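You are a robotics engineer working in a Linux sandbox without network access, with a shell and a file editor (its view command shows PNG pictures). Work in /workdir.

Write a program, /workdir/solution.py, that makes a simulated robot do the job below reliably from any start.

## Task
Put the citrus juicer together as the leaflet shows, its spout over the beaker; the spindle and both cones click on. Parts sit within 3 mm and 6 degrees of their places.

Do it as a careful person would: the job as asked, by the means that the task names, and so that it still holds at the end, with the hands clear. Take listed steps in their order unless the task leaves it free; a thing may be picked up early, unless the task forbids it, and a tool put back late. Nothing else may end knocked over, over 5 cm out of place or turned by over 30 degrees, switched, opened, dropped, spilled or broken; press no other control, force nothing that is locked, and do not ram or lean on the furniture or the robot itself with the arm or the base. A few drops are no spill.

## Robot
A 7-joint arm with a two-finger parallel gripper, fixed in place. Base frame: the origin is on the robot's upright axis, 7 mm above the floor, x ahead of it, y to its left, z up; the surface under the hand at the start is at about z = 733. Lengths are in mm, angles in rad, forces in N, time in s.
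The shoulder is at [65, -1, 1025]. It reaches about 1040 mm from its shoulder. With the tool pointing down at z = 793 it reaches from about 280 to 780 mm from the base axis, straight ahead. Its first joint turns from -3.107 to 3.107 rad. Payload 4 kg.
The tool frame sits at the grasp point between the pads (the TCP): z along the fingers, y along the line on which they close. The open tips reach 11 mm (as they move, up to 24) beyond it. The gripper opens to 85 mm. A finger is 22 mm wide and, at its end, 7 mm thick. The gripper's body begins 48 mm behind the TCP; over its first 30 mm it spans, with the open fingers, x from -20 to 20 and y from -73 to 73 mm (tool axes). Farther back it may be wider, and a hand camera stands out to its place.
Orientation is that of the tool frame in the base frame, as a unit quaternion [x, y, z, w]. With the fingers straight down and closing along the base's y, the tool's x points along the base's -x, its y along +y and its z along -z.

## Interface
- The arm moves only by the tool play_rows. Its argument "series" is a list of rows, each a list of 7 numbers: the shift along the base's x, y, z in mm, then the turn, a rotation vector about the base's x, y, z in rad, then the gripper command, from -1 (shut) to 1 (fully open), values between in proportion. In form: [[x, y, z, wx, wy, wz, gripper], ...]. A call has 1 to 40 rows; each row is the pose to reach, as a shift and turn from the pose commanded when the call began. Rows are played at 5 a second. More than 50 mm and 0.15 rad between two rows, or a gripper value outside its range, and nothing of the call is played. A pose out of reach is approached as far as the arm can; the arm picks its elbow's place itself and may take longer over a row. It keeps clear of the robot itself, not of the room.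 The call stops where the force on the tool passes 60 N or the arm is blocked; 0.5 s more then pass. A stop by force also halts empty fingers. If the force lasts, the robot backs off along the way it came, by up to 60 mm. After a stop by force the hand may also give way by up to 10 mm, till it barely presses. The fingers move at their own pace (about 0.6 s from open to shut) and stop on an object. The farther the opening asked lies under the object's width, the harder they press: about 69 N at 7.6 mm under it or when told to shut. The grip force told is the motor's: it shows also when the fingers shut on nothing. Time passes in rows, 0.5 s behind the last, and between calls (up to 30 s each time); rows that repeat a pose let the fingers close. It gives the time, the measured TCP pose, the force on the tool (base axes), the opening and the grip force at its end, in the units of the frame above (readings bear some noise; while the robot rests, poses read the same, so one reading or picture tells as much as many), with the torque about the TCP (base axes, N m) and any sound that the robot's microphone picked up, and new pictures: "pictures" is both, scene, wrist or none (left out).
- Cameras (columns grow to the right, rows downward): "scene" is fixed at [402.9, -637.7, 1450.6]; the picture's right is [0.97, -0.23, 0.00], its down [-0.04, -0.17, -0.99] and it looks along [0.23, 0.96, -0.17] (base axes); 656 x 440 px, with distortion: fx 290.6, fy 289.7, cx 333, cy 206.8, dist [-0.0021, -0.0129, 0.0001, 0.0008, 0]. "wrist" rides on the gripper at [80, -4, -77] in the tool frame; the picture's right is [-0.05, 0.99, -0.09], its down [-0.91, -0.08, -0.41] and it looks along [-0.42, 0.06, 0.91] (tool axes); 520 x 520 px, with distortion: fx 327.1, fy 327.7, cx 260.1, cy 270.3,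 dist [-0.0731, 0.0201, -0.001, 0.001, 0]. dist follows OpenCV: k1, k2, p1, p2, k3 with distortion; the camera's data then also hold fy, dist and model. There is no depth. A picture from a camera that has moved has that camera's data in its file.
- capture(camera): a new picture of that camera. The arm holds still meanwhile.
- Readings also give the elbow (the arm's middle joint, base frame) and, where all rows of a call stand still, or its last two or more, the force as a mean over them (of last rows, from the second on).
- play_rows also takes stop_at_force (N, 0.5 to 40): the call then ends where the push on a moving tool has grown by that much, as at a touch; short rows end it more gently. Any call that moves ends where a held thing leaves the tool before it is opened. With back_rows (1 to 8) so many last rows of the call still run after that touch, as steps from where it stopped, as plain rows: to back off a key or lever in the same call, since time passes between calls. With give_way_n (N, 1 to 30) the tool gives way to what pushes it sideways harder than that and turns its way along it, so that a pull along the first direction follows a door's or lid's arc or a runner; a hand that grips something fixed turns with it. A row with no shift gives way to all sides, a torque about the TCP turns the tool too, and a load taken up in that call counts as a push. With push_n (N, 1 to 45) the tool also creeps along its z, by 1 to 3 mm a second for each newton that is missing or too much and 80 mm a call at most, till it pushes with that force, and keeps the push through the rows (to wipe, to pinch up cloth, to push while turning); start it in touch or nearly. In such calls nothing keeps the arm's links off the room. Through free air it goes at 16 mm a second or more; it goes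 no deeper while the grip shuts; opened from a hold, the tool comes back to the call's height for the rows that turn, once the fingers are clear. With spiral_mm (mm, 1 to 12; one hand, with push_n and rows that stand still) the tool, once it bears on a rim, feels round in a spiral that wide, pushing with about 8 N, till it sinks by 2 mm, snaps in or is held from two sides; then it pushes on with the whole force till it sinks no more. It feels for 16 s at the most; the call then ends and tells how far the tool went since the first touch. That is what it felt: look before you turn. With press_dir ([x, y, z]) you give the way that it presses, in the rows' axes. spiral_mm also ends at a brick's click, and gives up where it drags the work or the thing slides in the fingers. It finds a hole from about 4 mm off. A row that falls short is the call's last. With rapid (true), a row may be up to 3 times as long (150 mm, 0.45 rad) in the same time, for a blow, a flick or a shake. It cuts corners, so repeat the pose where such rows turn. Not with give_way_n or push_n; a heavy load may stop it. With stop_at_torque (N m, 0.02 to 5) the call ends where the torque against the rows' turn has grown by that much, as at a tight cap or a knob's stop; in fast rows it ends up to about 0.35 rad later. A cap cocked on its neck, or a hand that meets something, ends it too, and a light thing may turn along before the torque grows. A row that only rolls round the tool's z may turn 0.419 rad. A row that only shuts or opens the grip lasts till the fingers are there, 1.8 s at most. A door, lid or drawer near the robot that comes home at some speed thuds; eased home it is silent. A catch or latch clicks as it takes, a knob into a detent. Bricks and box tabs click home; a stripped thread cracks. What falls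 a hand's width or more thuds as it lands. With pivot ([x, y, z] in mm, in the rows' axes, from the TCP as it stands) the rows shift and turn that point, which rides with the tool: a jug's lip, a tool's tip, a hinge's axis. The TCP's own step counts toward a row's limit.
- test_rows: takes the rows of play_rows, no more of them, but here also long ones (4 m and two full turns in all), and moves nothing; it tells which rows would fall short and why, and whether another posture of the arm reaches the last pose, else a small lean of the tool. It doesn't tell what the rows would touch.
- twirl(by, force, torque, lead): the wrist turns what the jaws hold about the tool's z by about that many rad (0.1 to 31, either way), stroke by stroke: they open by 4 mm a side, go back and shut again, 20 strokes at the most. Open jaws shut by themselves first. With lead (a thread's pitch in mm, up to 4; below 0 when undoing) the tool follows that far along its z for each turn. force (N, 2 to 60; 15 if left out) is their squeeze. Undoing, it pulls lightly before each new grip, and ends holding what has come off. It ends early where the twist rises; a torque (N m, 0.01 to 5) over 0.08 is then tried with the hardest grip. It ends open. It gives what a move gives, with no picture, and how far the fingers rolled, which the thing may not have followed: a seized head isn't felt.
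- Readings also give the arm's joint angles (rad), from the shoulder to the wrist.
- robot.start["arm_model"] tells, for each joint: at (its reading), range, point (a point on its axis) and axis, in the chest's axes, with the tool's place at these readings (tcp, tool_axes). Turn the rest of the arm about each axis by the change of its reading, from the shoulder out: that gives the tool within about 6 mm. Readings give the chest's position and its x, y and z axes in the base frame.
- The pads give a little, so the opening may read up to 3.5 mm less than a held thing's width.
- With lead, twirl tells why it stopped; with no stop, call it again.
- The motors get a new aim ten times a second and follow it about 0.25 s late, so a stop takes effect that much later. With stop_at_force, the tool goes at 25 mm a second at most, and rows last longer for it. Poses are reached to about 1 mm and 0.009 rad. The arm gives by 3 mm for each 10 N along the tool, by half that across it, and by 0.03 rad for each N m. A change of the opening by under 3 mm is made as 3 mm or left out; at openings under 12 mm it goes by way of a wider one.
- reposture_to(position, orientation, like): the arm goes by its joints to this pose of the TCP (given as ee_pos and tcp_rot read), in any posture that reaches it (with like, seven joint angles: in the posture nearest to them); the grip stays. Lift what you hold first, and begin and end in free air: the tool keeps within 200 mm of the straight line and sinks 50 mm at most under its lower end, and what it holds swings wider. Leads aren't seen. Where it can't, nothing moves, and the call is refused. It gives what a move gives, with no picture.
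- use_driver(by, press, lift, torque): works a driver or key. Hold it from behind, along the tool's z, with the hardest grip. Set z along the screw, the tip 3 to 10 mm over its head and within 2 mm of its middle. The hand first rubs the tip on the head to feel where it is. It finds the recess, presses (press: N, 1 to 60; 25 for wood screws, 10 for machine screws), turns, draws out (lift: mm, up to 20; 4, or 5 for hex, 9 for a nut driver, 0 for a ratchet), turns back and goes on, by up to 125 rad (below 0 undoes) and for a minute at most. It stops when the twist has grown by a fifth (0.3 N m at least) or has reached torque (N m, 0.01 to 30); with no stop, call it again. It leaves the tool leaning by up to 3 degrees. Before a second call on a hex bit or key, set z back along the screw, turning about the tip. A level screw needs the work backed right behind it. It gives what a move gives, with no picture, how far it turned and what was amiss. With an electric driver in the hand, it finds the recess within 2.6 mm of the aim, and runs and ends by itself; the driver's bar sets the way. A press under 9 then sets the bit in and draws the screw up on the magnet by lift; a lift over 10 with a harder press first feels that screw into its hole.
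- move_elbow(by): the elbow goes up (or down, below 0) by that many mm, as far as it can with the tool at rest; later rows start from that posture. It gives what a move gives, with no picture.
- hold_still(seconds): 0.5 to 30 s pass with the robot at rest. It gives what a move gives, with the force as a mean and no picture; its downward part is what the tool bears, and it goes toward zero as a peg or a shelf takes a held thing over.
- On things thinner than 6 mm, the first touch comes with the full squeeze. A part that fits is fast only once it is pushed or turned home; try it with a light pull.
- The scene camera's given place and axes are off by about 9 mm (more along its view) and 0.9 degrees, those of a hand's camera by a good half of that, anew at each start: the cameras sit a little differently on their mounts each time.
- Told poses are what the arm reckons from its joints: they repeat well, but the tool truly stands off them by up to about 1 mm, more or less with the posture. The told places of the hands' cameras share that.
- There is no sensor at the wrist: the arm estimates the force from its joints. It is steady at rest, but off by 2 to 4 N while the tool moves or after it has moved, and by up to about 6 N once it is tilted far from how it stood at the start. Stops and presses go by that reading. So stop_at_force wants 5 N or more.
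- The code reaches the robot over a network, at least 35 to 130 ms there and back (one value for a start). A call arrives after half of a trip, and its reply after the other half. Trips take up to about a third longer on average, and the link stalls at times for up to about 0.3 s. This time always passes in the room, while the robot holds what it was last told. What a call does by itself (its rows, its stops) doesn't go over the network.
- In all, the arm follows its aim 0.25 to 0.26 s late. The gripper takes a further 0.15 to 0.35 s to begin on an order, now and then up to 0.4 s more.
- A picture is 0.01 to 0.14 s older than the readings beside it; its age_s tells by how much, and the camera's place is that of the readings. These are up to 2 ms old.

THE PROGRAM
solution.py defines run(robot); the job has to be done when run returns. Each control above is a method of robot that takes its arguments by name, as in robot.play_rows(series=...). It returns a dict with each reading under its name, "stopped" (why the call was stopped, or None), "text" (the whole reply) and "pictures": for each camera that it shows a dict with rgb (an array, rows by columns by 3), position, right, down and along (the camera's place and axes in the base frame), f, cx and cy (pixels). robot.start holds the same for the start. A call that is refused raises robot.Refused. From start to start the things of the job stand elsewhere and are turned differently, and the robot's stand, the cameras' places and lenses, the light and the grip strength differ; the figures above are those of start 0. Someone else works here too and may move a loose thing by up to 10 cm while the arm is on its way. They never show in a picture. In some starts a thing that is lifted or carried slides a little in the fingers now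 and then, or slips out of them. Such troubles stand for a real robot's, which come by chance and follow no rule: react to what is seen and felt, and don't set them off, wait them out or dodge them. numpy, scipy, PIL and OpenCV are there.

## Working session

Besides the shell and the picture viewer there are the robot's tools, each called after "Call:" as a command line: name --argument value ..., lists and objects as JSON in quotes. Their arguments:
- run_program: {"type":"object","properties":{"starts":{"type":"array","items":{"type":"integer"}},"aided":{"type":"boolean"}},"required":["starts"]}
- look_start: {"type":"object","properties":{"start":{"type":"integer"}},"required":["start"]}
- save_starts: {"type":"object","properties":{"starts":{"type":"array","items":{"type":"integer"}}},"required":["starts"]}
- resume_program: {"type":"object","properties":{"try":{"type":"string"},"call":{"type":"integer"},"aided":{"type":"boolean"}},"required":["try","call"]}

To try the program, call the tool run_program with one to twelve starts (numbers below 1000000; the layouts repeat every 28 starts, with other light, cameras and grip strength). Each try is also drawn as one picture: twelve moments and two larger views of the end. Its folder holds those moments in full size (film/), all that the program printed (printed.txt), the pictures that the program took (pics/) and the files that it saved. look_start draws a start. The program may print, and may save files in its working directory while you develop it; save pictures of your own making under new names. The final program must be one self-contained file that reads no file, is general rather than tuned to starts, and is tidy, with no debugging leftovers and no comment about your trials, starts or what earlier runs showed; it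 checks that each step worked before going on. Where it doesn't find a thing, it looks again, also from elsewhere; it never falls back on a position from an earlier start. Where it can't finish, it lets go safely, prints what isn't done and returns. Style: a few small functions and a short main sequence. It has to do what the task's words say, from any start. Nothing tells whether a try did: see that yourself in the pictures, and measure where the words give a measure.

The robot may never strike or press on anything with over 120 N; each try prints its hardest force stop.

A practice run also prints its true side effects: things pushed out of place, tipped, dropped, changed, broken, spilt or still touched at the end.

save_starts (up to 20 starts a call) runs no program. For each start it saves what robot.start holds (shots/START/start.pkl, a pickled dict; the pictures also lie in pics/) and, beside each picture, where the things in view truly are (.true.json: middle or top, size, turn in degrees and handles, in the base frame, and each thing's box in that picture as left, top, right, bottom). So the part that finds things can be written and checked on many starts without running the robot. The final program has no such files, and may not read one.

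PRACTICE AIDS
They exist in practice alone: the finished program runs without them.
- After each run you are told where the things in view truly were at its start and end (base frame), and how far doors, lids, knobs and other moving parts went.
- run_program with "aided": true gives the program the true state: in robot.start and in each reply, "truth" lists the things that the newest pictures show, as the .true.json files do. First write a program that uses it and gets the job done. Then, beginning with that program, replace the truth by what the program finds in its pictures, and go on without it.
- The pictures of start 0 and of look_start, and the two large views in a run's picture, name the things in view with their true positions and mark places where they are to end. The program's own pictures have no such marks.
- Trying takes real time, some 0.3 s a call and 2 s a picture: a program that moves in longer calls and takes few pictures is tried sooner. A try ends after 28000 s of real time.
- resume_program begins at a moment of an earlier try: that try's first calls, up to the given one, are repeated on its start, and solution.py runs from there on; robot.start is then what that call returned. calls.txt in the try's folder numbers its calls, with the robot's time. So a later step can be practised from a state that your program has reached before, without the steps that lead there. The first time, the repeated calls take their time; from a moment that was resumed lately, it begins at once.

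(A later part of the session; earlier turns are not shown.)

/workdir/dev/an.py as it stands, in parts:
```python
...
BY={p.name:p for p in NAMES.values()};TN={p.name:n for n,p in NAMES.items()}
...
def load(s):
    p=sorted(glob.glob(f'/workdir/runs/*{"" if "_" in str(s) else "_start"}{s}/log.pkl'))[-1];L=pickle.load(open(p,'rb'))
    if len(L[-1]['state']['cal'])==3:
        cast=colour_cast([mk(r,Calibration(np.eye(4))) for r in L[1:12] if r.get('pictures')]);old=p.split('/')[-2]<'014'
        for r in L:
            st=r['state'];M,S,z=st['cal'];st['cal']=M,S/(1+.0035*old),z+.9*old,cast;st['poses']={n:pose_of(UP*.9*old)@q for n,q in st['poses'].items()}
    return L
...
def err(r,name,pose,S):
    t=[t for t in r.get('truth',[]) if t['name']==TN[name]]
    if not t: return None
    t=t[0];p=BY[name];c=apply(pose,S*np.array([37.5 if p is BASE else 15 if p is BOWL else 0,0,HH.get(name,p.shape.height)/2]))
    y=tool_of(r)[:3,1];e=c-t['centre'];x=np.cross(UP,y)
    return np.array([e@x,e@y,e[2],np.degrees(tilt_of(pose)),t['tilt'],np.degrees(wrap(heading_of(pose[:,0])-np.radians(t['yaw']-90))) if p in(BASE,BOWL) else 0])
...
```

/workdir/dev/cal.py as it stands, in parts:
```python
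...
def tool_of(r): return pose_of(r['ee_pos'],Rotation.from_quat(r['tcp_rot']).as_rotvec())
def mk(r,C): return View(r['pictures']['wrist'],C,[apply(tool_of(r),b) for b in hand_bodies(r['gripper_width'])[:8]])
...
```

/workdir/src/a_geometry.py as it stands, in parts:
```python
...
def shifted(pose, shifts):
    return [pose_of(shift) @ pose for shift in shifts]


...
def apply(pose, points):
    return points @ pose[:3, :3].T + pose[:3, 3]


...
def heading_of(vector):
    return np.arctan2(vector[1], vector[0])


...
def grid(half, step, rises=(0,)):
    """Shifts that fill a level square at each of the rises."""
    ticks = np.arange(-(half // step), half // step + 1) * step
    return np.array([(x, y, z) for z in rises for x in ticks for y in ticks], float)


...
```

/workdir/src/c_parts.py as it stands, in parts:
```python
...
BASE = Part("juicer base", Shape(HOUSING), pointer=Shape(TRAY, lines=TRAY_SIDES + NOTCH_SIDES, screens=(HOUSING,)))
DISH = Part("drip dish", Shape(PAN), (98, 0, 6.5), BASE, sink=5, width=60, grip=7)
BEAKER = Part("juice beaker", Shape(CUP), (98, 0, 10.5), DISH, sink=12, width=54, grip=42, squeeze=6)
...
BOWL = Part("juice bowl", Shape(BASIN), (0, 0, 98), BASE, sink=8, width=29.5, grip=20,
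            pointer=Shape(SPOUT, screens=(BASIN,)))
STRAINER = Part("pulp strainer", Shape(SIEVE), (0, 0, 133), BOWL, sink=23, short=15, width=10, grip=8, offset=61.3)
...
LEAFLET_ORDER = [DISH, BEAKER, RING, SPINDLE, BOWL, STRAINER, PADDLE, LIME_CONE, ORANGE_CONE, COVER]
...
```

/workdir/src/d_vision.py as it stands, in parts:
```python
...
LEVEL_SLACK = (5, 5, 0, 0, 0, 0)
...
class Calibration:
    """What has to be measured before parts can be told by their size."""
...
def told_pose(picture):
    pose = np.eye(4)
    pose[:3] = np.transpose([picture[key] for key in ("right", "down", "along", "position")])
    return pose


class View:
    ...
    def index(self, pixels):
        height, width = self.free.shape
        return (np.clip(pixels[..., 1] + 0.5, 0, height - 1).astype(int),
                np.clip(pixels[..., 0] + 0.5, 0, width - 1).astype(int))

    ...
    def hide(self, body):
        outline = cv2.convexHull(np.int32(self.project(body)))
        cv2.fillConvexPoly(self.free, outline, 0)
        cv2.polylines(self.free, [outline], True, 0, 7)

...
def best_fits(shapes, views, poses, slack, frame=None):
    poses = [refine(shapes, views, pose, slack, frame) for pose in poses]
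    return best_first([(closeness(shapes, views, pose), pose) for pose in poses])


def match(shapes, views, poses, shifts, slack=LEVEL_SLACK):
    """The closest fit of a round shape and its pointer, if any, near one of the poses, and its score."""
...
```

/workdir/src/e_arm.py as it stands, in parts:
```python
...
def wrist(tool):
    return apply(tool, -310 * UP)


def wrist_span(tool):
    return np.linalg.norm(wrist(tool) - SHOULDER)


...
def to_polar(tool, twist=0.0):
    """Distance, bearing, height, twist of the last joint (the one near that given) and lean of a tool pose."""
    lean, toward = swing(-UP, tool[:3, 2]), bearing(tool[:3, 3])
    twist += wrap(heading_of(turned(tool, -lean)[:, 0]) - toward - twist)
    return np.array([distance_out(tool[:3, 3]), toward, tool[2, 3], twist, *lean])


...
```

```bash
cd /workdir/dev && cat > t_e.py <<'E'
from an import *
L=load(186)
np.set_printoptions(precision=2,suppress=True,linewidth=200)
k=0
for i,r in enumerate(L):
    if 'out of reach' in r['text'] and r['call']=='play_rows':
        print(i,r['where'],np.array(r['ee_pos']),np.array(r['joint angles']),r['elbow'],to_polar(tool_of(r)),wrist(tool_of(r)),wrist_span(tool_of(r)))
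        print('   prev',np.array(L[i-1]['ee_pos']),np.array(L[i-1]['joint angles']))
        print([l for l in r['text'].splitlines() if 'reach' in l],len(r['kw']['series']))
        k+=1
        if k>3: break
E
python t_e.py; python an.py 190 'bowl' | head -40
```

```text
65 ['play', 'go', 'look', 'line_up', 'fit', 'fit_patiently'] [190.9 464.2 924.4] [ 1.7   0.36  0.18  2.03  0.77  0.52 -1.46] [45.8, 151.0, 1417.1] [481.76   1.3  924.4   -0.59   0.34  -0.44   0.  ] [  62.23  365.35 1188.54] 400.2808901377823
   prev [269.4 303.  775.2] [ 0.48  0.74  0.    2.14 -1.03  0.7   2.75]
["out of reach, approached as far as the arm can: row 25 (row 25: the arm would meet the robot's body; short by 7.0 mm and 0.052 rad)"] 31
146 ['play', 'go', 'look', 'look_down', 'look_round', 'find_nearby', 'locate', 'fit', 'fit_patiently'] [-103.3  274.  1000.6] [ 1.4  -0.1  -0.29  2.23 -0.59  0.86  0.6 ] [58.1, -45.0, 1443.2] [ 320.      2.11 1000.6    -0.18    0.18    0.43   -0.  ] [  25.84  220.16 1277.23] 336.7423104944678
   prev [-179.8  308.7 1000.8] [ 1.46  0.14 -0.33  2.11 -0.79  0.87  0.72]
["out of reach, approached as far as the arm can: row 6 (row 6: the arm would meet the robot's body; short by 25.0 mm and 0.07 rad)"] 11
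154 ['play', 'go', 'look', 'look_down', 'look_round', 'find_nearby', 'locate', 'fit', 'fit_patiently'] [-102.6  274.7 1000.1] [ 1.22 -0.1  -0.45  2.22 -0.61  0.87  0.64] [50.0, -43.9, 1443.1] [ 320.24    2.11 1000.1    -0.17    0.18    0.43   -0.  ] [  26.98  221.44 1276.63] 337.01896203630764
   prev [-180.2  308.7 1000.1] [ 1.3   0.16 -0.5   2.1  -0.76  0.84  0.69]
["out of reach, approached as far as the arm can: row 6 (row 6: the arm would meet the robot's body; short by 25.0 mm and 0.07 rad)"] 11
162 ['play', 'go', 'look', 'look_down', 'look_round', 'find_nearby', 'locate', 'fit', 'fit_patiently'] [-103.4  274.3 1001. ] [ 1.09 -0.11 -0.56  2.21 -0.62  0.89  0.65] [44.0, -44.9, 1443.2] [ 320.31    2.11 1001.     -0.18    0.18    0.43   -0.  ] [  25.81  221.5  1277.8 ] 338.05242939646183
   prev [-178.8  308.3 1000.6] [ 1.19  0.17 -0.62  2.1  -0.73  0.83  0.67]
["out of reach, approached as far as the arm can: row 6 (row 6: the arm would meet the robot's body; short by 25.0 mm and 0.07 rad)"] 11
# 190
122 ice bowl locate/find_nearby/look_round/look_down/look [718.6 66.1 982.2] [2 0 -1] w85.2/0 err [0.8 0.0 0.3 0.0 0.0 0.9]
123 ice bowl locate/find_nearby/look_round/look_down/look [609.3 6.4 979.1] [1 -2 -1] w85.2/0 err [0.8 -0.0 0.3 0.0 0.0 0.9]
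124 ice bowl locate/find_nearby/look_round/look_down/look [719.5 -50.8 979.2] [0 -0 -2] w85.2/0 err [0.7 -0.2 0.3 0.0 0.0 0.7]
125 ice bowl pick_up/approach [731.6 4.5 982.3] [1 -1 -2] w42.3/0
126 ice bowl pick_up/approach/go_gently [731.2 5.3 839.0] [-2 0 -1] w42.3/0
127 ice bowl pick_up/look [731.2 5.4 839.1] [-2 0 -1] w42.3/0 err [-0.3 0.2 0.3 0.0 0.0 0.7]
128 ice bowl pick_up [732.1 4.2 839.2] [-2 2 -3] w42.3/0
129 ice bowl pick_up/feel_down [731.7 4.5 788.8] [-1 2 -1] w42.3/0
130 ice bowl pick_up/set_fingers [732.0 4.6 789.4] [-1 2 -1] w28.5/47
131 ice bowl line_up/look [577.0 276.1 984.2] [1 1 -2] w28.5/47 held [-0.5 1.5 0.7 0.9 1.0 3.6] 0.53 guide [0.6 0.7 -0.1 0.0 0.0 0.4]
132 ice bowl line_up [650.5 316.9 984.8] [-1 -2 -3] w28.5/48
133 ice bowl line_up [651.5 316.9 897.2] [-1 -1 -4] w28.5/48
134 ice bowl lower_into_seat [651.5 316.9 900.6] [-1 0 -3] w28.5/48
135 ice bowl lower_into_seat/feel_down [652.2 317.4 886.7] [-1 -1 -1] w28.5/48 stopped in row 15: touch
136 ice bowl lower_into_seat/feel_down [651.7 317.0 886.4] [-2 -2 0] w28.5/48 stopped in row 8: touch
137 ice bowl lower_into_seat/look [651.7 317.2 886.6] [-2 0 -0] w28.5/48 held [-1.3 1.3 -0.6 0.4 5.0 4.5] 0.29 guide [0.6 0.7 -0.1 0.0 0.0 0.4]
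138 ice bowl lower_into_seat [650.6 317.0 889.1] [-1 -0 -2] w28.5/48
139 ice bowl lower_into_seat/feel_down [650.6 317.4 885.6] [-1 0 -0] w28.5/47 stopped in row 8: touch
140 ice bowl lower_into_seat/feel_down [650.6 317.3 885.6] [-1 -0 0] w28.5/48 stopped in row 8: touch
141 ice bowl lower_into_seat/look [650.6 317.3 885.6] [-1 -0 0] w28.5/48 held [-1.4 1.5 -1.3 0.2 3.0 4.1] 0.30 guide [0.6 0.7 -0.1 0.0 0.0 0.4]
142 ice bowl lower_into_seat [651.4 316.5 888.2] [0 0 -2] w28.5/48
143 ice bowl lower_into_seat/feel_down [651.6 316.8 886.3] [0 -1 -0] w28.5/48 stopped in row 6: touch
144 ice bowl lower_into_seat/feel_down [651.4 316.7 886.3] [-0 -1 -0] w28.5/48 stopped in row 8: touch
145 ice bowl lower_into_seat/look [651.4 316.8 886.3] [-1 -1 -1] w28.5/48 held [-1.8 1.2 -1.8 0.8 5.0 3.7] 0.31 guide [0.6 0.6 -0.1 0.0 0.0 0.4]
146 ice bowl lower_into_seat [650.2 316.9 889.0] [0 -2 -1] w28.5/48
147 ice bowl lower_into_seat/feel_down [650.3 316.6 885.7] [-1 -1 -0] w28.5/48 stopped in row 8: touch
148 ice bowl let_go/set_fingers [650.4 317.5 885.6] [-1 0 -2] w44.4/0
149 ice bowl let_go/withdraw [650.8 317.2 981.5] [-0 2 -2] w44.4/0
150 ice bowl check_seated/find_on_juicer/look_round/look_down/look [609.1 343.6 982.5] [1 -1 -2] w84.9/0 err [-2.0 1.5 -1.6 0.2 4.0 3.0]
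151 ice bowl check_seated/find_on_juicer/look_round/look_down/look [562.7 271.5 979.0] [1 -1 -2] w84.9/0 err [-1.9 1.6 -1.6 0.2 4.0 3.0]
152 ice bowl check_seated/find_on_juicer/look_round/look_down/look [648.8 272.6 979.8] [-0 -2 -2] w84.9/0 chk 0.58/0.57 [-1.2 -0.6 2.9] [0.5 0.5 0.0 3.5 4.0 -2.3]
153 ice bowl free_hand/let_go/set_fingers [648.8 272.5 979.9] [-0 -2 -1] w84.9/0
154 ice bowl free_hand/let_go/withdraw [648.8 272.5 979.9] [-0 -2 -1] w84.9/0
155 ice bowl locate_juicer/look_round/look_down/look [610.1 352.1 1033.3] [2 -0 -1] w84.9/0 err [0.4 0.5 0.0 3.5 4.0 -2.3]
156 ice bowl locate_juicer/look_round/look_down/look [554.8 267.9 1033.1] [0 -1 -2] w84.9/0 err [0.4 0.5 0.0 3.5 4.0 -2.3]
157 ice bowl locate_juicer/look_round/look_down/look [655.3 267.4 1033.8] [0 -1 -2] w84.9/0 err [0.5 0.5 0.0 3.5 4.0 -2.3]
158 ice bowl free_hand/let_go/set_fingers [655.3 267.4 1033.8] [0 -0 -1] w84.9/0
159 ice bowl free_hand/let_go/withdraw [655.2 267.4 1033.8] [0 -1 -1] w84.9/0
160 ice bowl locate_juicer/look_round/look_down/look [611.1 351.7 1034.1] [1 0 -2] w84.9/0 err [0.4 0.5 0.0 3.5 4.0 -2.3]
```

```bash
cd /workdir/dev && python an.py 192 'bowl.*look$' | cut -c1-170 | sed -n '1,14p;38,60p'; cat cal.py | head -40
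```

```text
# 192
106 ice bowl locate/find_nearby/look_round/look_down/look [667.9 299.1 970.8] [1 0 1] w85.2/0 err [-0.4 0.3 0.4 0.0 0.0 -0.8]
107 ice bowl locate/find_nearby/look_round/look_down/look [588.4 204.0 968.7] [2 -1 0] w85.2/0 err [-0.4 0.3 0.4 0.0 0.0 -0.8]
108 ice bowl locate/find_nearby/look_round/look_down/look [710.6 189.1 968.9] [-0 -1 1] w85.2/0 err [-0.5 0.0 0.4 0.0 0.0 -2.0]
111 ice bowl pick_up/look [698.8 253.3 826.6] [2 -2 1] w42.9/0 err [-0.4 -0.1 0.4 0.0 0.0 -2.0]
115 ice bowl line_up/look [395.3 461.6 973.6] [2 -2 -2] w28.5/90 held [-0.8 -0.3 0.2 0.3 0.0 -1.9] 0.49 guide [6.0 0.5 0.4 0.0 0.0 0.4]
121 ice bowl lower_into_seat/look [457.0 527.1 878.3] [-1 -3 3] w28.5/91 held [-0.9 -0.6 0.6 0.3 0.0 -2.0] 0.52 guide [6.0 0.5 0.4 0.0 0.0 0.4]
125 ice bowl lower_into_seat/look [456.9 527.5 878.6] [-2 -4 2] w28.5/91 held [-0.5 -0.4 0.0 0.3 0.0 -2.4] 0.52 guide [6.0 0.7 0.4 0.0 0.0 0.4]
129 ice bowl lower_into_seat/look [457.2 526.9 878.5] [-2 -4 1] w28.5/91 held [-0.0 -0.5 0.9 0.2 0.0 -1.8] 0.51 guide [5.3 -0.4 0.4 0.0 0.0 0.4]
132 ice bowl lower_into_seat/look [457.2 527.1 878.6] [-3 -4 2] w28.5/91 held [-0.5 -0.6 -0.2 0.1 0.0 -1.8] 0.51 guide [5.3 -0.2 0.4 0.0 0.0 0.4]
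136 ice bowl lower_into_seat/look [457.8 526.5 878.5] [1 -1 1] w28.5/90 held [-0.6 -0.6 0.1 0.2 0.0 -2.5] 0.53 guide [5.3 -0.0 0.4 0.0 0.0 0.4]
140 ice bowl lower_into_seat/look [457.5 526.5 878.2] [-0 -1 1] w28.5/91 held [-0.8 -0.2 0.4 0.6 1.0 -2.5] 0.52 guide [5.3 -0.4 0.4 0.0 0.0 0.4]
144 ice bowl lower_into_seat/look [457.0 527.5 878.7] [-2 -2 2] w28.5/91 held [-1.2 -0.3 0.0 0.0 0.0 -1.8] 0.52 guide [5.3 -0.2 0.4 0.0 0.0 0.4]
147 ice bowl lower_into_seat/look [457.0 527.7 878.8] [-3 -4 3] w28.5/91 held [-0.3 -0.7 0.1 0.3 0.0 -2.5] 0.52 guide [5.3 -0.0 0.4 0.0 0.0 0.4]
236 ice bowl lower_into_seat/look [456.7 528.6 878.5] [0 -2 1] w27.9/91 held [-0.5 -0.9 -0.2 0.1 0.0 -2.8] 0.52 guide [4.6 0.6 0.4 0.0 0.0 0.4]
240 ice bowl lower_into_seat/look [456.3 528.9 878.4] [-0 -2 0] w27.9/91 held [-0.9 -0.5 0.7 0.1 0.0 -3.2] 0.51 guide [4.6 0.3 0.4 0.0 0.0 0.4]
244 ice bowl lower_into_seat/look [458.9 527.5 878.8] [-3 -4 0] w27.9/91 held [-0.8 -1.0 0.3 0.4 0.0 -3.0] 0.53 guide [4.6 0.4 0.4 0.0 0.0 0.4]
248 ice bowl lower_into_seat/look [459.3 526.9 878.6] [-1 -3 0] w27.9/90 held [-0.6 0.1 0.1 0.2 0.0 -2.5] 0.53 guide [4.6 0.6 0.4 0.0 0.0 0.4]
252 ice bowl lower_into_seat/look [459.5 526.5 878.4] [-3 -7 2] w27.9/91 held [-1.0 -0.4 -0.3 0.1 0.0 -2.5] 0.53 guide [4.6 0.3 0.4 0.0 0.0 0.4]
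256 ice bowl lower_into_seat/look [456.6 528.6 878.2] [1 -0 0] w27.9/90 held [-1.2 -0.8 0.5 0.7 1.0 -2.7] 0.51 guide [4.6 0.4 0.4 0.0 0.0 0.4]
260 ice bowl lower_into_seat/look [455.6 526.5 878.1] [-2 -2 2] w27.9/91 held [-0.8 -0.6 0.9 0.6 0.0 -2.9] 0.51 guide [4.6 0.6 0.4 0.0 0.0 0.4]
264 ice bowl lower_into_seat/look [455.5 528.3 878.2] [1 0 2] w27.9/91 held [-0.0 -0.8 0.5 0.5 1.0 -3.1] 0.52 guide [4.6 0.3 0.4 0.0 0.0 0.4]
265 ice bowl free_hand/look [698.8 254.0 973.6] [0 2 -1] w27.9/91 held [-0.4 -0.6 0.4 3.2 3.0 -3.0] 0.53 guide [4.4 -1.5 0.4 0.0 0.0 0.4]
269 ice bowl locate_juicer/look_round/look_down/look [412.5 537.6 1015.3] [2 -2 2] w85.2/0 err [0.5 -0.9 0.9 0.1 0.0 -3.2]
270 ice bowl locate_juicer/look_round/look_down/look [396.4 438.2 1015.9] [1 -0 1] w85.2/0 err [0.5 -1.0 0.9 0.1 0.0 -3.2]
271 ice bowl locate_juicer/look_round/look_down/look [488.4 479.6 1015.0] [0 -0 1] w85.2/0 err [0.4 -1.0 0.9 0.1 0.0 -3.2]
272 ice bowl locate/find_nearby/look_round/look_down/look [668.3 298.8 968.3] [1 1 1] w85.2/0 err [-0.0 -1.1 0.9 0.1 0.0 -3.2]
273 ice bowl locate/find_nearby/look_round/look_down/look [587.6 204.2 969.2] [2 1 1] w85.2/0 err [-0.1 -1.1 0.9 0.1 0.0 -3.2]
274 ice bowl locate/find_nearby/look_round/look_down/look [711.2 189.7 968.1] [1 -1 -1] w85.2/0 chk 0.71/0.71 [0.0 0.0 0.0] [-0.2 -0.4 0.1 0.1 0.0 -1.6]
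277 ice bowl pick_up/look [698.8 253.2 826.4] [2 -1 2] w42.9/0 err [-0.3 -0.6 0.4 0.0 0.0 -1.6]
281 ice bowl line_up/look [396.4 462.2 974.1] [2 -2 -0] w28.5/91 held [-0.7 0.1 0.8 0.4 0.0 -1.6] 0.52 guide [-0.3 0.6 0.4 0.0 0.0 0.4]
288 ice bowl check_seated/find_on_juicer/look_round/look_down/look [412.3 526.2 971.2] [2 -0 0] w85.2/0 err [-0.7 -0.3 0.4 0.2 0.0 -1.6]
289 ice bowl check_seated/find_on_juicer/look_round/look_down/look [399.0 440.3 969.1] [1 -1 1] w85.2/0 err [-0.8 -0.2 0.4 0.2 0.0 -1.6]
290 ice bowl check_seated/find_on_juicer/look_round/look_down/look [476.7 477.4 968.7] [0 -1 1] w85.2/0 chk 0.58/0.58 [0.0 0.3 -0.2] [-0.6 0.1 -0.3 0.1 0.0 0.4]
import sys,pickle,time,glob
exec(''.join(open(f).read() for f in sorted(glob.glob('/workdir/src/*.py'))))
NAMES={'juicer base':BASE,'drip dish':DISH,'juice beaker':BEAKER,'seal ring':RING,'drive spindle':SPINDLE,'spouted juice bowl':BOWL,'pulp strainer':STRAINER,'pulp paddle':PADDLE,'small lime cone':LIME_CONE,'large orange cone':ORANGE_CONE,'dust cover':COVER}
def tool_of(r): return pose_of(r['ee_pos'],Rotation.from_quat(r['tcp_rot']).as_rotvec())
def mk(r,C): return View(r['pictures']['wrist'],C,[apply(tool_of(r),b) for b in hand_bodies(r['gripper_width'])[:8]])
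def true_pose(t,S):
    a=np.radians(t['yaw']-90*('paddle' not in t['name']));c=np.array([*t['centre'][:2],t['foot_top_z'][0]])
    return pose_of(c-level(a)*S*(37.5 if 'base' in t['name'] else 15 if 'bowl' in t['name'] else 0),UP*a)
def data(s):
    L=pickle.load(open(f'../runs/009_start{s}/log.pkl','rb'));T={}
    for r in L: T.update({t['name']:t for t in r['truth']})
    S=(T['juicer base']['size'][1]+T['pulp strainer']['size'][0]+T['spouted juice bowl']['size'][1]+T['dust cover']['size'][0]+T['juicer base']['size'][0]+T['pulp paddle']['size'][0])/(195+132+158+128+120+100)
    return L,T,S
def draw(v,shs,pose,sz=380,skip=1,pad=10):
    a=np.vstack([v.outline([sh],pose)[1] for sh in shs if sh]);b=np.clip(a,0,520);m=(b.min(0)+b.max(0))/2;k=sz/2/(np.ptp(b,axis=0).max()/2+pad)
    rgb=v.lens['rgb'].copy();rgb[v.free==0,2]=np.minimum(rgb[v.free==0,2],225)+30
    im=cv2.warpAffine(rgb,np.array([[k,0,sz/2-k*m[0]],[0,k,sz/2-k*m[1]]]),(sz,sz),flags=cv2.INTER_CUBIC);im=((im/255)**.65*255).astype(np.uint8)
    for p in (a[::skip]-m)*k+sz/2: cv2.circle(im,tuple(np.round(p).astype(int)),1,(255,0,0),-1)
    return im
def sheet(out,n,f='m.png'):
    out=list(out)
    while len(out)%n: out.append(out[0]*0)
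    cv2.imwrite('/workdir/dev/'+f,np.vstack([np.hstack(out[i:i+n]) for i in range(0,len(out),n)])[:,:,::-1])
```

```bash
cd /workdir/dev && cat > t_e.py <<'E'
from an import *
import os
rows=[]
for p in sorted(glob.glob('/workdir/runs/0[23]*/log.pkl')):
    n=p.split('/')[-2]
    L=load(n)
    for name in ('juice bowl','pulp paddle'):
        o=[]
        for i,r in enumerate(L):
            if r['part']!=name or not r.get('pictures'): continue
            st=r['state'];S=st['cal'][1]
            t=[t for t in r['truth'] if t['name']==TN[name]]
            if not t: continue
            def ye(pose):
                d=np.degrees(heading_of(pose[:,0]))-t[0]['yaw']+90*(name=='juice bowl')
                return (d+90)%180-90
            if 'pick_up' in r['where'] and name in st['poses']: o.append(f"p{ye(st['poses'][name]):.1f}")
            if 'line_up' in r['where'] and st['held']:
                o.append(f"h{ye(tool_of(r)@st['in_hand']):.1f}");rows.append((n,name,r,L[i-1]['state']))
            if st['checked'] and 'find_on_juicer' in r['where']: o.append(f"c{ye(st['checked'][2]):.1f} s{ye(st['checked'][3]):.1f}")
        print(n[:3],n[9:],name[-6:],*o,end=' | ')
    print()
pickle.dump(rows,open('held.pkl','wb'))
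E
python t_e.py
```

```text
020 163 e bowl | 020 163 paddle | 
021 163 e bowl | 021 163 paddle | 
022 163 e bowl | 022 163 paddle | 
023 163 e bowl | 023 163 paddle | 
024 163 e bowl | 024 163 paddle | 
025 140 e bowl | 025 140 paddle | 
025 142 e bowl | 025 142 paddle | 
025 143 e bowl p-0.6 h-1.3 c-0.7 s-3.8 | 025 143 paddle p0.4 h-0.1 c-0.0 s0.2 | 
025 144 e bowl p-0.4 h-0.2 p-0.4 h-0.2 p-0.6 h-1.4 p-0.6 h0.2 p-1.5 h-0.6 p-1.5 h-1.2 | 025 144 paddle | 
025 145 e bowl | 025 145 paddle | 
025 146 e bowl | 025 146 paddle | 
025 147 e bowl p0.5 h0.5 p-0.2 h-0.2 p-0.5 h1.7 p-1.1 h-1.0 p0.5 h0.4 p0.2 h0.5 | 025 147 paddle | 
025 149 e bowl | 025 149 paddle | 
025 150 e bowl | 025 150 paddle | 
025 151 e bowl | 025 151 paddle | 
025 155 e bowl | 025 155 paddle | 
025 156 e bowl | 025 156 paddle | 
026 152 e bowl | 026 152 paddle | 
027 157 e bowl p0.4 h2.6 c-0.7 s1.5 | 027 157 paddle p-0.1 h-1.0 c0.2 s-0.5 | 
027 158 e bowl p1.7 h1.7 p1.3 h1.6 p1.4 h1.1 p0.9 h4.0 p2.2 h1.6 p2.0 h1.4 | 027 158 paddle | 
027 159 e bowl p2.0 h1.4 c-0.2 s0.6 | 027 159 paddle p-0.3 h0.1 c-0.1 s-1.2 | 
027 160 e bowl p-0.1 h2.6 c0.7 s2.4 | 027 160 paddle p0.0 h-0.0 c0.3 s0.4 | 
027 161 e bowl c-66.8 s86.5 p1.1 h1.5 p0.9 h0.7 p1.5 h1.5 p1.1 h1.4 p0.4 h0.5 p0.9 h0.9 | 027 161 paddle | 
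027 162 e bowl p-1.4 p-1.4 h-1.1 c-0.5 s-2.0 | 027 162 paddle p-0.6 h-1.2 c-0.3 s-1.0 | 
027 164 e bowl p0.8 h1.3 c-0.3 s1.3 | 027 164 paddle p-0.0 h0.7 c0.2 s0.3 | 
027 165 e bowl p-0.7 h-0.4 c-0.9 s-0.4 | 027 165 paddle p-0.0 h5.6 c-0.6 s5.6 | 
028 166 e bowl p-0.0 | 028 166 paddle p0.5 | 
028 167 e bowl | 028 167 paddle p-0.3 | 
028 168 e bowl p-1.9 | 028 168 paddle p-0.1 | 
028 169 e bowl | 028 169 paddle p-0.5 | 
028 170 e bowl | 028 170 paddle | 
028 171 e bowl p-1.0 | 028 171 paddle p0.4 | Traceback (most recent call last):
  File "/workdir/dev/t_e.py", line 6, in <module>
    L=load(n)
  File "/workdir/dev/an.py", line 7, in load
    if len(L[-1]['state']['cal'])==3:
           ~~~~~^^^^^^^^^
KeyError: 'state'
```

```bash
cd /workdir/dev && cat > t_e.py <<'E'
from an import *
import os
rows=[]
for p in sorted(glob.glob('/workdir/runs/0[123]*/log.pkl')):
    n=p.split('/')[-2]
    if n<'014': continue
    try: L=load(n)
    except Exception as e: continue
    for i,r in enumerate(L):
        if r.get('pictures') and 'line_up' in r['where'] and r['state']['held'] and L[i-1]['state']['held']:
            rows.append((n,i,r,L[i-1]['state']))
pickle.dump(rows,open('held.pkl','wb'));print(len(rows))
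from collections import Counter
print(Counter(r[2]['part'] for r in rows))
E
python t_e.py; python an.py 192,190 'bowl.*line_up' 3 450
```

```text
467
Counter({'seal ring': 92, 'juice bowl': 68, 'drip dish': 58, 'juice beaker': 51, 'drive spindle': 41, 'orange cone': 34, 'pulp strainer': 33, 'pulp paddle': 32, 'lime cone': 29, 'dust cover': 29})
```

View /workdir/dev/m.png

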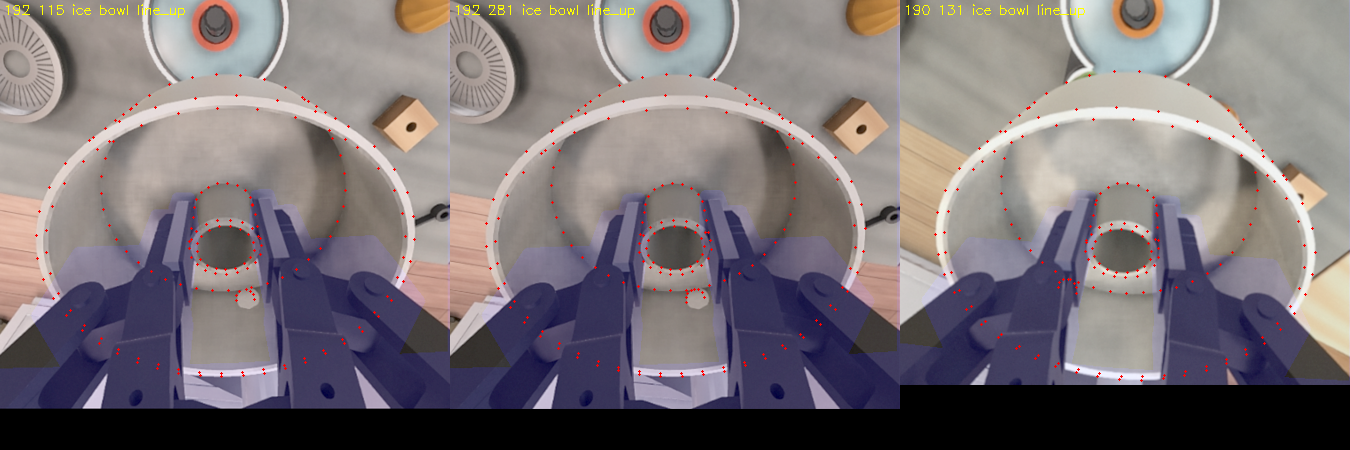

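```bash
cd /workdir/dev && ls -la held.pkl m.png
```

```text
-rw-r--r-- 1 agent agent 384383862 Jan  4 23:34 held.pkl
-rw-r--r-- 1 agent agent    730059 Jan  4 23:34 m.png
```

```bash
cd /workdir/dev && cat > t_e.py <<'E'
from an import *
rows=pickle.load(open('held.pkl','rb'))
E=[]
for n,i,r,prev in rows:
    st=r['state'];C=Calibration(*st['cal']);v=mk(r,C);part=BY[r['part']];S=C.scale
    v.hide(apply(tool_of(r)@st['in_hand'],part.shape.hull*S))
    k=LEAFLET_ORDER.index(part)
    lm=DISH if part is BEAKER else BASE if k<=4 else BOWL if k==5 else STRAINER
    last=prev['poses'][lm.name]
    e0=err(r,lm.name,last,S)
    if e0 is None: continue
    s1,p1=match([lm.shape],[v],shifted(last,grid(7.5,1.5)),grid(0,1))
    s2,p2=best_fits([lm.shape],[v],[last],LEVEL_SLACK)[0]
    e1,e2=err(r,lm.name,p1,S),err(r,lm.name,p2,S)
    h=lambda e:np.hypot(*e[:2])
    E.append((h(e0),h(e1),h(e2),s1,s2,k))
    if max(h(e1),h(e2))>2 or s2>s1+.02: print(n,i,part.name,f'last {h(e0):.1f} | search {h(e1):.1f} {s1:.2f} | stay {h(e2):.1f} {s2:.2f}')
E=np.array(E)
for k in range(10): m=E[:,5]==k;print(k,m.sum(),np.percentile(E[m,:5],[5,50,95],axis=0).T.round(2).tolist())
E
time python t_e.py
```

```text
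017_start163 47 seal ring last 5.2 | search 4.7 0.56 | stay 4.3 0.27
025_start144 461 juice bowl last 0.6 | search 0.4 0.49 | stay 0.8 0.54
025_start147 178 juice bowl last 0.5 | search 10.4 0.00 | stay 1.2 0.42
027_start158 116 juice bowl last 0.2 | search 10.4 0.00 | stay 0.2 0.00
027_start158 132 juice bowl last 0.1 | search 10.5 0.00 | stay 0.1 0.00
027_start158 148 juice bowl last 0.2 | search 10.4 0.00 | stay 0.2 0.00
027_start158 164 juice bowl last 0.2 | search 10.4 0.00 | stay 0.2 0.00
027_start158 180 juice bowl last 0.2 | search 10.5 0.00 | stay 0.2 0.00
027_start158 196 juice bowl last 0.2 | search 10.4 0.00 | stay 0.2 0.00
027_start161 112 juice bowl last 0.6 | search 10.5 0.00 | stay 0.6 0.00
027_start161 128 juice bowl last 0.7 | search 10.5 0.00 | stay 0.8 0.28
027_start161 144 juice bowl last 0.6 | search 10.6 0.00 | stay 0.6 0.00
027_start161 160 juice bowl last 0.6 | search 10.6 0.00 | stay 0.9 0.31
027_start161 176 juice bowl last 0.5 | search 10.6 0.00 | stay 0.5 0.00
027_start161 192 juice bowl last 0.7 | search 10.5 0.00 | stay 0.7 0.00
030_start177 63 seal ring last 1.8 | search 2.1 0.65 | stay 2.1 0.64
031_start184 53 juice beaker last 2.2 | search 2.1 0.76 | stay 2.1 0.76
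032_start183 28 drip dish last 55.3 | search 50.7 0.00 | stay 55.8 0.05
033_start192 115 juice bowl last 0.8 | search 6.0 0.36 | stay 0.7 0.49
0 58 [[0.22, 0.67, 1.34], [0.2, 0.76, 1.72], [0.19, 0.8, 1.69], [0.43, 0.55, 0.67], [0.41, 0.55, 0.67]]
1 51 [[0.3, 0.76, 1.78], [0.25, 0.82, 1.9], [0.26, 0.82, 1.9], [0.63, 0.75, 0.8], [0.63, 0.75, 0.8]]
2 92 [[0.17, 0.7, 1.65], [0.15, 0.58, 1.46], [0.15, 0.58, 1.46], [0.52, 0.59, 0.66], [0.51, 0.59, 0.66]]
3 41 [[0.21, 0.53, 1.33], [0.17, 0.58, 1.4], [0.18, 0.58, 1.41], [0.57, 0.61, 0.65], [0.57, 0.61, 0.65]]
4 68 [[0.18, 0.49, 1.12], [0.32, 0.73, 10.49], [0.21, 0.6, 1.19], [0.0, 0.51, 0.64], [0.0, 0.52, 0.64]]
5 33 [[0.25, 0.56, 1.45], [0.28, 0.67, 1.37], [0.28, 0.67, 1.37], [0.47, 0.53, 0.56], [0.47, 0.52, 0.56]]
6 32 [[0.14, 0.58, 1.33], [0.25, 0.69, 1.45], [0.25, 0.7, 1.46], [0.45, 0.57, 0.63], [0.45, 0.56, 0.63]]
7 29 [[0.25, 0.69, 1.47], [0.21, 0.64, 1.18], [0.21, 0.61, 1.18], [0.47, 0.56, 0.61], [0.45, 0.55, 0.61]]
8 34 [[0.32, 0.65, 1.35], [0.21, 0.61, 1.32], [0.21, 0.62, 1.32], [0.38, 0.49, 0.54], [0.38, 0.49, 0.54]]
9 29 [[0.3, 0.79, 1.47], [0.21, 0.77, 1.4], [0.21, 0.8, 1.42], [0.44, 0.52, 0.61], [0.44, 0.52, 0.61]]
real	8m21.541s
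user	8m19.208s
sys	0m1.197s
```

```bash
cd /workdir/dev && cat > t_e.py <<'E'
from an import *
rows=pickle.load(open('held.pkl','rb'))
for name in ('juice bowl','pulp paddle'):
    o=[]
    for n,i,r,prev in rows:
        if r['part']!=name: continue
        t=[t for t in r['truth'] if t['name']==TN[name]]
        if not t: continue
        T=tool_of(r);hd=np.degrees(heading_of(T[:3,1]))+90
        est=np.degrees(heading_of((T@prev['in_hand'])[:,0]));est2=np.degrees(heading_of((T@r['state']['in_hand'])[:,0]));tr=t[0]['yaw']-90*(name=='juice bowl')
        w=lambda d:(d+90)%180-90
        o.append((round(w(hd-est)/10)*10,round(w(hd-tr),1),round(w(est2-tr),1)))
    print(name)
    for s in sorted({x[0] for x in o}): print(s,[float(x[1]) for x in o if x[0]==s],[float(x[2]) for x in o if x[0]==s] if name!='juice bowl' else '')
E
time python t_e.py; cat > t_f.py <<'E'
from an import *
for s in (194,'029_start173','030_start177'):
  try: L=load(s)
  except: continue
  for i,r in enumerate(L):
    t=[t for t in r.get('truth') or [] if t['name']=='pulp paddle']
    if r.get('pictures') and t and r['part'] in('pulp paddle','lime cone','orange cone','dust cover'): print(i,r['part'][:8],r['where'][-3][:6],t[0]['yaw'],end='; ')
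  print()
E
python t_f.py
```

```text
juice bowl
-90 [-88.1, -88.3, -88.4, -89.3, -88.4] 
-80 [-79.3, -80.3, -78.3, -80.9, -79.4, -79.6, -77.4] 
-60 [-60.9] 
-50 [-47.5, -46.6] 
-40 [-41.3, -40.0, -40.5] 
-20 [-20.7, -19.6, -8.9, -8.1, -9.8, -9.6, -18.4, -19.2] 
-10 [-8.8, 0.7, 0.3, -2.3, -1.7, -10.3, -11.7, -11.6] 
0 [-1.4, 2.5, 3.3, -0.7] 
10 [10.0, 8.8, 19.6] 
20 [19.6, 20.0, 18.5, 19.6, 21.6, 15.5, 18.0, 18.6, 18.3] 
30 [31.8, 30.6, 31.7, 31.7, 28.9, 29.3, 29.3, 33.4] 
40 [40.8, 41.1, 39.0] 
50 [49.6] 
60 [61.1] 
80 [81.9] 
90 [-89.0, -86.3, -88.6, -88.5] 
pulp paddle
-30 [-29.8, -29.8, -30.0, -24.6, -20.9, -29.2, -23.7, -29.5, -29.5, -29.8, -29.7, -22.6, -23.4, -29.6, -29.8] [-0.1, -1.0, -1.2, 5.6, 8.0, 0.8, 8.0, 0.0, 0.8, 0.2, -0.2, 7.6, 7.1, 0.1, -0.8]
-10 [-9.9, -10.3, -13.7] [0.1, 0.1, -4.0]
0 [0.5] [0.3]
20 [21.5, 20.0, 19.6, 19.6] [-0.0, 0.2, -0.9, -0.5]
30 [29.9, 29.7, 29.8, 29.8, 30.4, 29.5, 21.8, 30.5, 29.4] [0.1, 0.7, 0.2, 0.7, 0.3, 0.2, -8.5, 1.3, 0.9]
200 pulp pad locate -178.0; 201 pulp pad locate -178.0; 202 pulp pad locate -178.0; 205 pulp pad pick_u -178.0; 209 pulp pad line_u -141.0; 217 pulp pad check_ -132.0; 218 pulp pad check_ -132.0; 219 pulp pad check_ -132.0; 220 lime con locate -132.0; 221 lime con locate -132.0; 222 lime con locate -132.0; 225 lime con pick_u -132.0; 229 lime con line_u -132.0; 235 lime con lower_ -132.0; 239 lime con lower_ -132.0; 244 lime con check_ -132.0; 245 lime con check_ -132.0; 246 lime con check_ -132.0; 255 orange c locate -132.0; 256 orange c locate -132.0; 257 orange c locate -132.0; 260 orange c pick_u -132.0; 264 orange c line_u -132.0; 271 orange c check_ -132.0; 272 orange c check_ -132.0; 273 orange c check_ -132.0; 274 dust cov locate -132.0; 275 dust cov locate -132.0; 276 dust cov locate -132.0; 279 dust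 cov pick_u -132.0; 283 dust cov line_u -132.0; 290 dust cov check_ -132.0; 291 dust cov check_ -132.0; 292 dust cov check_ -132.0; 295 dust cov centre -132.0; 302 dust cov centre -132.0; 303 dust cov centre -132.0; 304 dust cov centre -132.0; 
134 pulp pad locate 173.0; 135 pulp pad locate 173.0; 136 pulp pad locate 173.0; 137 pulp pad pick_u 173.0; 141 pulp pad line_u -53.0; 149 pulp pad find_o -53.0; 150 pulp pad find_o -53.0; 151 pulp pad find_o -53.0; 152 lime con locate -53.0; 153 lime con locate -53.0; 154 lime con locate -53.0; 155 lime con pick_u -53.0; 159 lime con line_u -53.0; 166 lime con find_o -53.0; 167 lime con find_o -53.0; 168 lime con find_o -53.0; 178 orange c locate -53.0; 179 orange c locate -53.0; 180 orange c locate -53.0; 181 orange c pick_u -53.0; 185 orange c line_u -53.0; 192 orange c find_o -53.0; 193 orange c find_o -53.0; 194 orange c find_o -53.0; 204 dust cov locate -53.0; 205 dust cov locate -53.0; 206 dust cov locate -53.0; 207 dust cov pick_u -53.0; 211 dust cov line_u -53.0; 218 dust cov find_o -53.0; 219 dust cov find_o -53.0; 220 dust cov find_o -53.0; 
real	0m1.029s
user	0m0.786s
sys	0m0.377s
```

```bash
cd /workdir/runs/033_start186 && ls . film | head -40; grep -h "would meet\|near the robot" /workdir/runs/*/calls.txt | head
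```

```text
.:
calls.txt
film
film.png
log.pkl
pics
printed.txt
solution.py

film:
00_0s.png
01_30s.png
02_65s.png
03_142s.png
04_170s.png
05_224s.png
06_263s.png
07_345s.png
08_428s.png
09_545s.png
10_643s.png
11_806s.png
```

View /workdir/runs/033_start186/film.png

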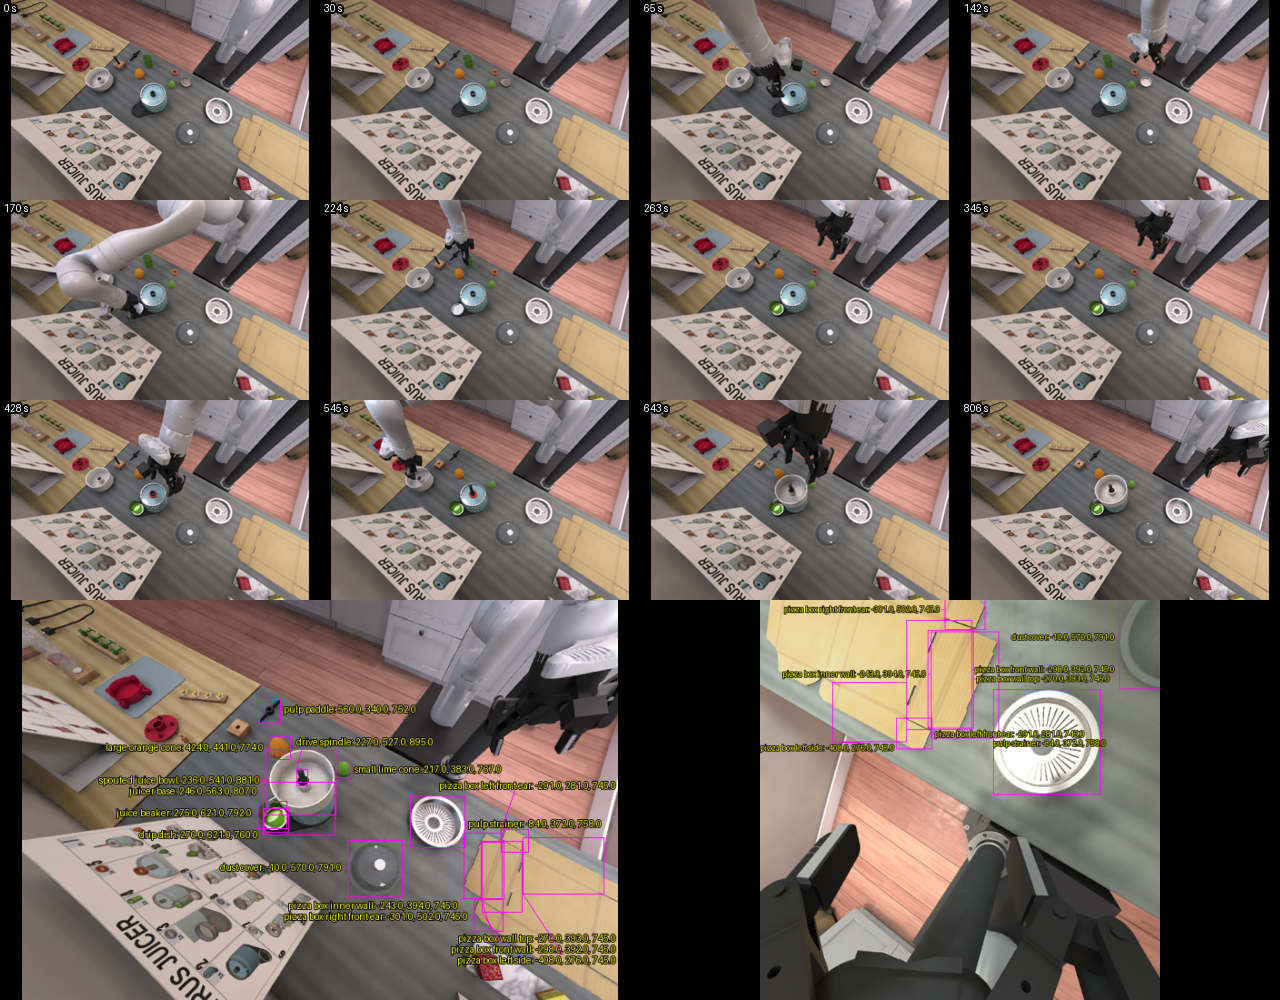

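```bash
cd /workdir/dev && cat > t_e.py <<'E'
from an import *
L=load(186)
p=L[0]['pictures']['scene'];print({k:v for k,v in p.items() if k!='rgb'})
a=cv2.resize(p['rgb'],None,fx=1.5,fy=1.5,interpolation=cv2.INTER_CUBIC)
b=cv2.resize(L[145]['pictures']['wrist']['rgb'],(660,660)) if L[145].get('pictures') else cv2.resize(L[146]['pictures']['wrist']['rgb'],(660,660))
cv2.imwrite('m.png',np.hstack([a,b])[:,:,::-1])
print(L[0]['arm_model'])
for s in (178,190,192,194,195): print(load(s)[0]['pictures']['scene']['position'])
E
python t_e.py
```

```text
{'position': array([  52.6,  646.5, 1293.1]), 'right': array([-0.8081, -0.5891,  0.    ]), 'down': array([-0.555 ,  0.7613, -0.3352]), 'along': array([ 0.1974, -0.2709, -0.9422]), 'f': 231.4, 'cx': 345.4, 'cy': 226.1, 'fy': 231.7, 'dist': array([-0.0608,  0.0295, -0.0004, -0.0016,  0.    ]), 'model': 'radial', 'age_s': 0.061}
{'at': [-0.48642, 0.40963, -1.05645, 1.57115, 0.36059, 1.37392, 2.53474], 'range': [[-3.05433, 3.05433], [-2.19911, 2.19911], [-3.05433, 3.05433], [0.03491, 2.53073], [-3.05433, 3.05433], [-2.04204, 2.04204], [-3.05433, 3.05433]], 'point': [[60.0, 0.0, -128.4], [57.5, -4.8, 0.0], [128.6, -49.5, 193.0], [199.6, -83.6, 388.2], [364.5, 38.1, 349.5], [449.8, 97.4, 328.7], [449.5, 97.6, 161.2]], 'axis': [[0.0, 0.0, 1.0], [0.4674, 0.884, 0.0], [-0.3521, 0.1861, -0.9173], [-0.476, 0.8082, 0.3467], [-0.8058, -0.5588, 0.1962], [-0.5697, 0.8218, 0.0008], [0.001, -0.0003, 1.0]], 'slides': [False, False, False, False, False, False, False], 'tcp': [449.4, 97.6, 19.2], 'tool_axes': [[-1.0, 0.0006, 0.001], [0.0006, 1.0, 0.0003], [-0.001, 0.0003, -1.0]]}
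[ 225.8 -496.4 1279.4]
[ 399.1  496.9 1453.6]
[ 398.4  645.9 1440.9]
[ 404.6 -642.9 1458.8]
[ 396.2  498.2 1440.1]
```

View /workdir/dev/m.png

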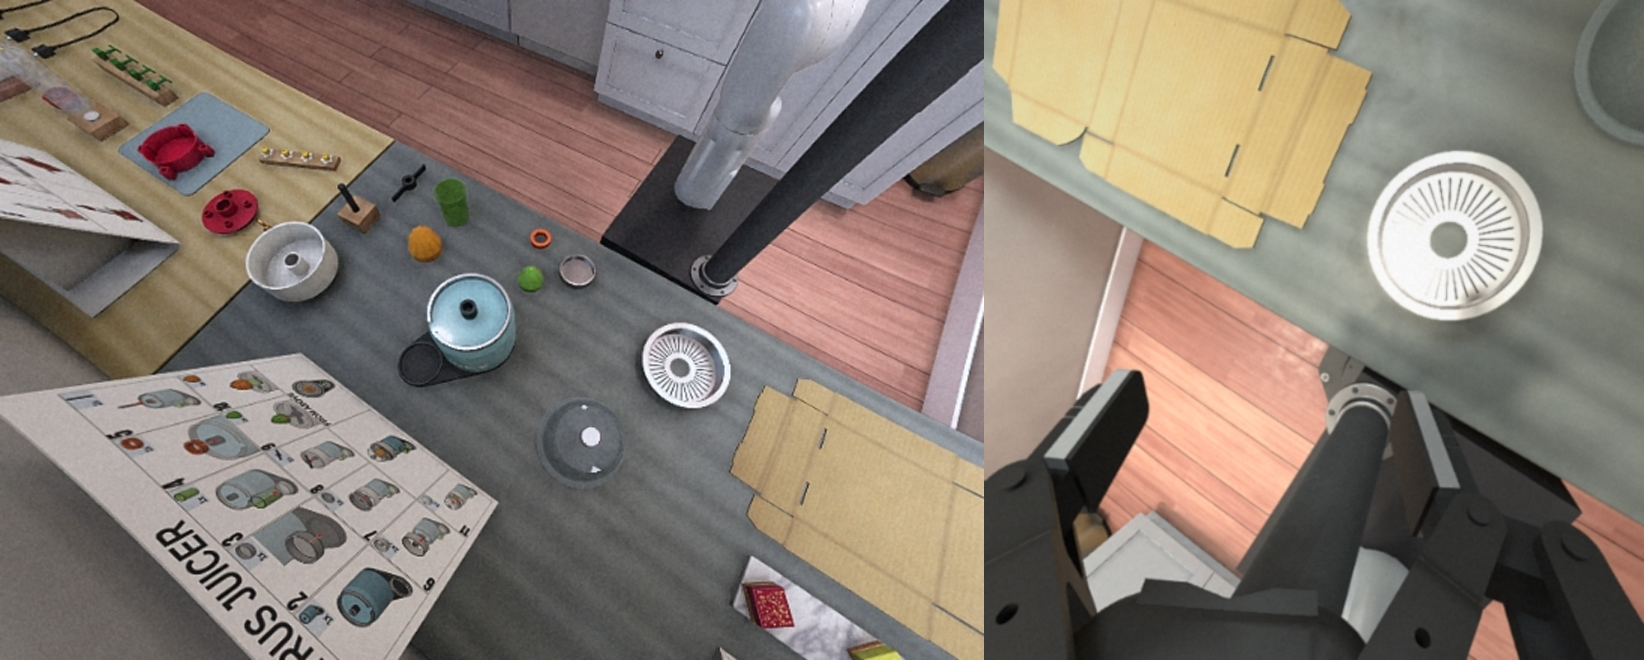

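```bash
cd /workdir/dev && cat > t_e.py <<'E'
from an import *
np.set_printoptions(precision=2,suppress=True,linewidth=200)
L=load(186)
def ray(p,uv):
    K=np.array([[p['f'],0,p['cx']],[0,p['fy'],p['cy']],[0,0,1]]);x=cv2.undistortPoints(np.array([[uv]],float),K,np.array(p['dist']))[0,0]
    T=told_pose(p);return T[:3,3],T[:3,:3]@[*x,1]
a,u=ray(L[0]['pictures']['scene'],(476,183));w=L[145]['pictures']['wrist'] if L[145].get('pictures') else L[146]['pictures']['wrist'];b,v=ray(w,(298,325))
t=np.linalg.lstsq(np.c_[u,-v],b-a,rcond=None)[0];print(a+t[0]*u,b+t[1]*v)
J=[]
for p in sorted(glob.glob('/workdir/runs/03*/log.pkl')):
    try: L=pickle.load(open(p,'rb'))
    except Exception: continue
    for i,r in enumerate(L):
        bad="robot's body" in r['text']
        J.append((p[14:26],i,bad,r['joint angles'],r['elbow'],tool_of(r),L[0]['pictures']['scene']['position'],r.get('call')))
        if bad and i<150 or bad and '186' not in p: print(p[14:26],i,r.get('call'),r['where'][-4:-2],np.array(r['joint angles']),r['elbow'],wrist(tool_of(r)),L[0]['pictures']['scene']['position'])
pickle.dump(J,open('joints.pkl','wb'))
E
python t_e.py
```

```text
[-52.29 161.41 728.55] [-65.13 169.45 724.03]
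031_start186 132 play_rows ['find_nearby', 'locate'] [ 0.88  0.51 -1.68  2.03  0.81  0.98 -0.81] [197.0, 145.1, 1395.8] [ -82.88  245.82 1293.11] [  52.6  646.5 1293.1]
031_start186 139 play_rows ['find_nearby', 'locate'] [ 0.85  0.47 -1.65  2.02  0.76  0.94 -0.77] [190.2, 131.1, 1403.0] [ -79.87  248.73 1293.52] [  52.6  646.5 1293.1]
031_start186 146 play_rows ['find_nearby', 'locate'] [ 0.83  0.44 -1.64  2.03  0.73  0.91 -0.73] [187.0, 120.9, 1407.9] [ -76.85  248.27 1293.75] [  52.6  646.5 1293.1]
032_start193 86 play_rows ['find_on_juicer', 'check_seated'] [ 1.72  0.55  0.3   1.47 -0.28  0.8   0.26] [33.0, 220.1, 1382.8] [  78.34  501.99 1252.87] [ 394.6  643.9 1450. ]
032_start193 89 play_rows ['look_down', 'look_round'] [ 1.68  0.5   0.25  1.37 -0.21  0.93  0.2 ] [41.9, 201.7, 1393.1] [  79.24  502.09 1305.37] [ 394.6  643.9 1450. ]
033_start186 65 play_rows ['look', 'line_up'] [ 1.7   0.36  0.18  2.03  0.77  0.52 -1.46] [45.8, 151.0, 1417.1] [  62.23  365.35 1188.54] [  52.6  646.5 1293.1]
033_start186 146 play_rows ['find_nearby', 'locate'] [ 1.4  -0.1  -0.29  2.23 -0.59  0.86  0.6 ] [58.1, -45.0, 1443.2] [  25.84  220.16 1277.23] [  52.6  646.5 1293.1]
```

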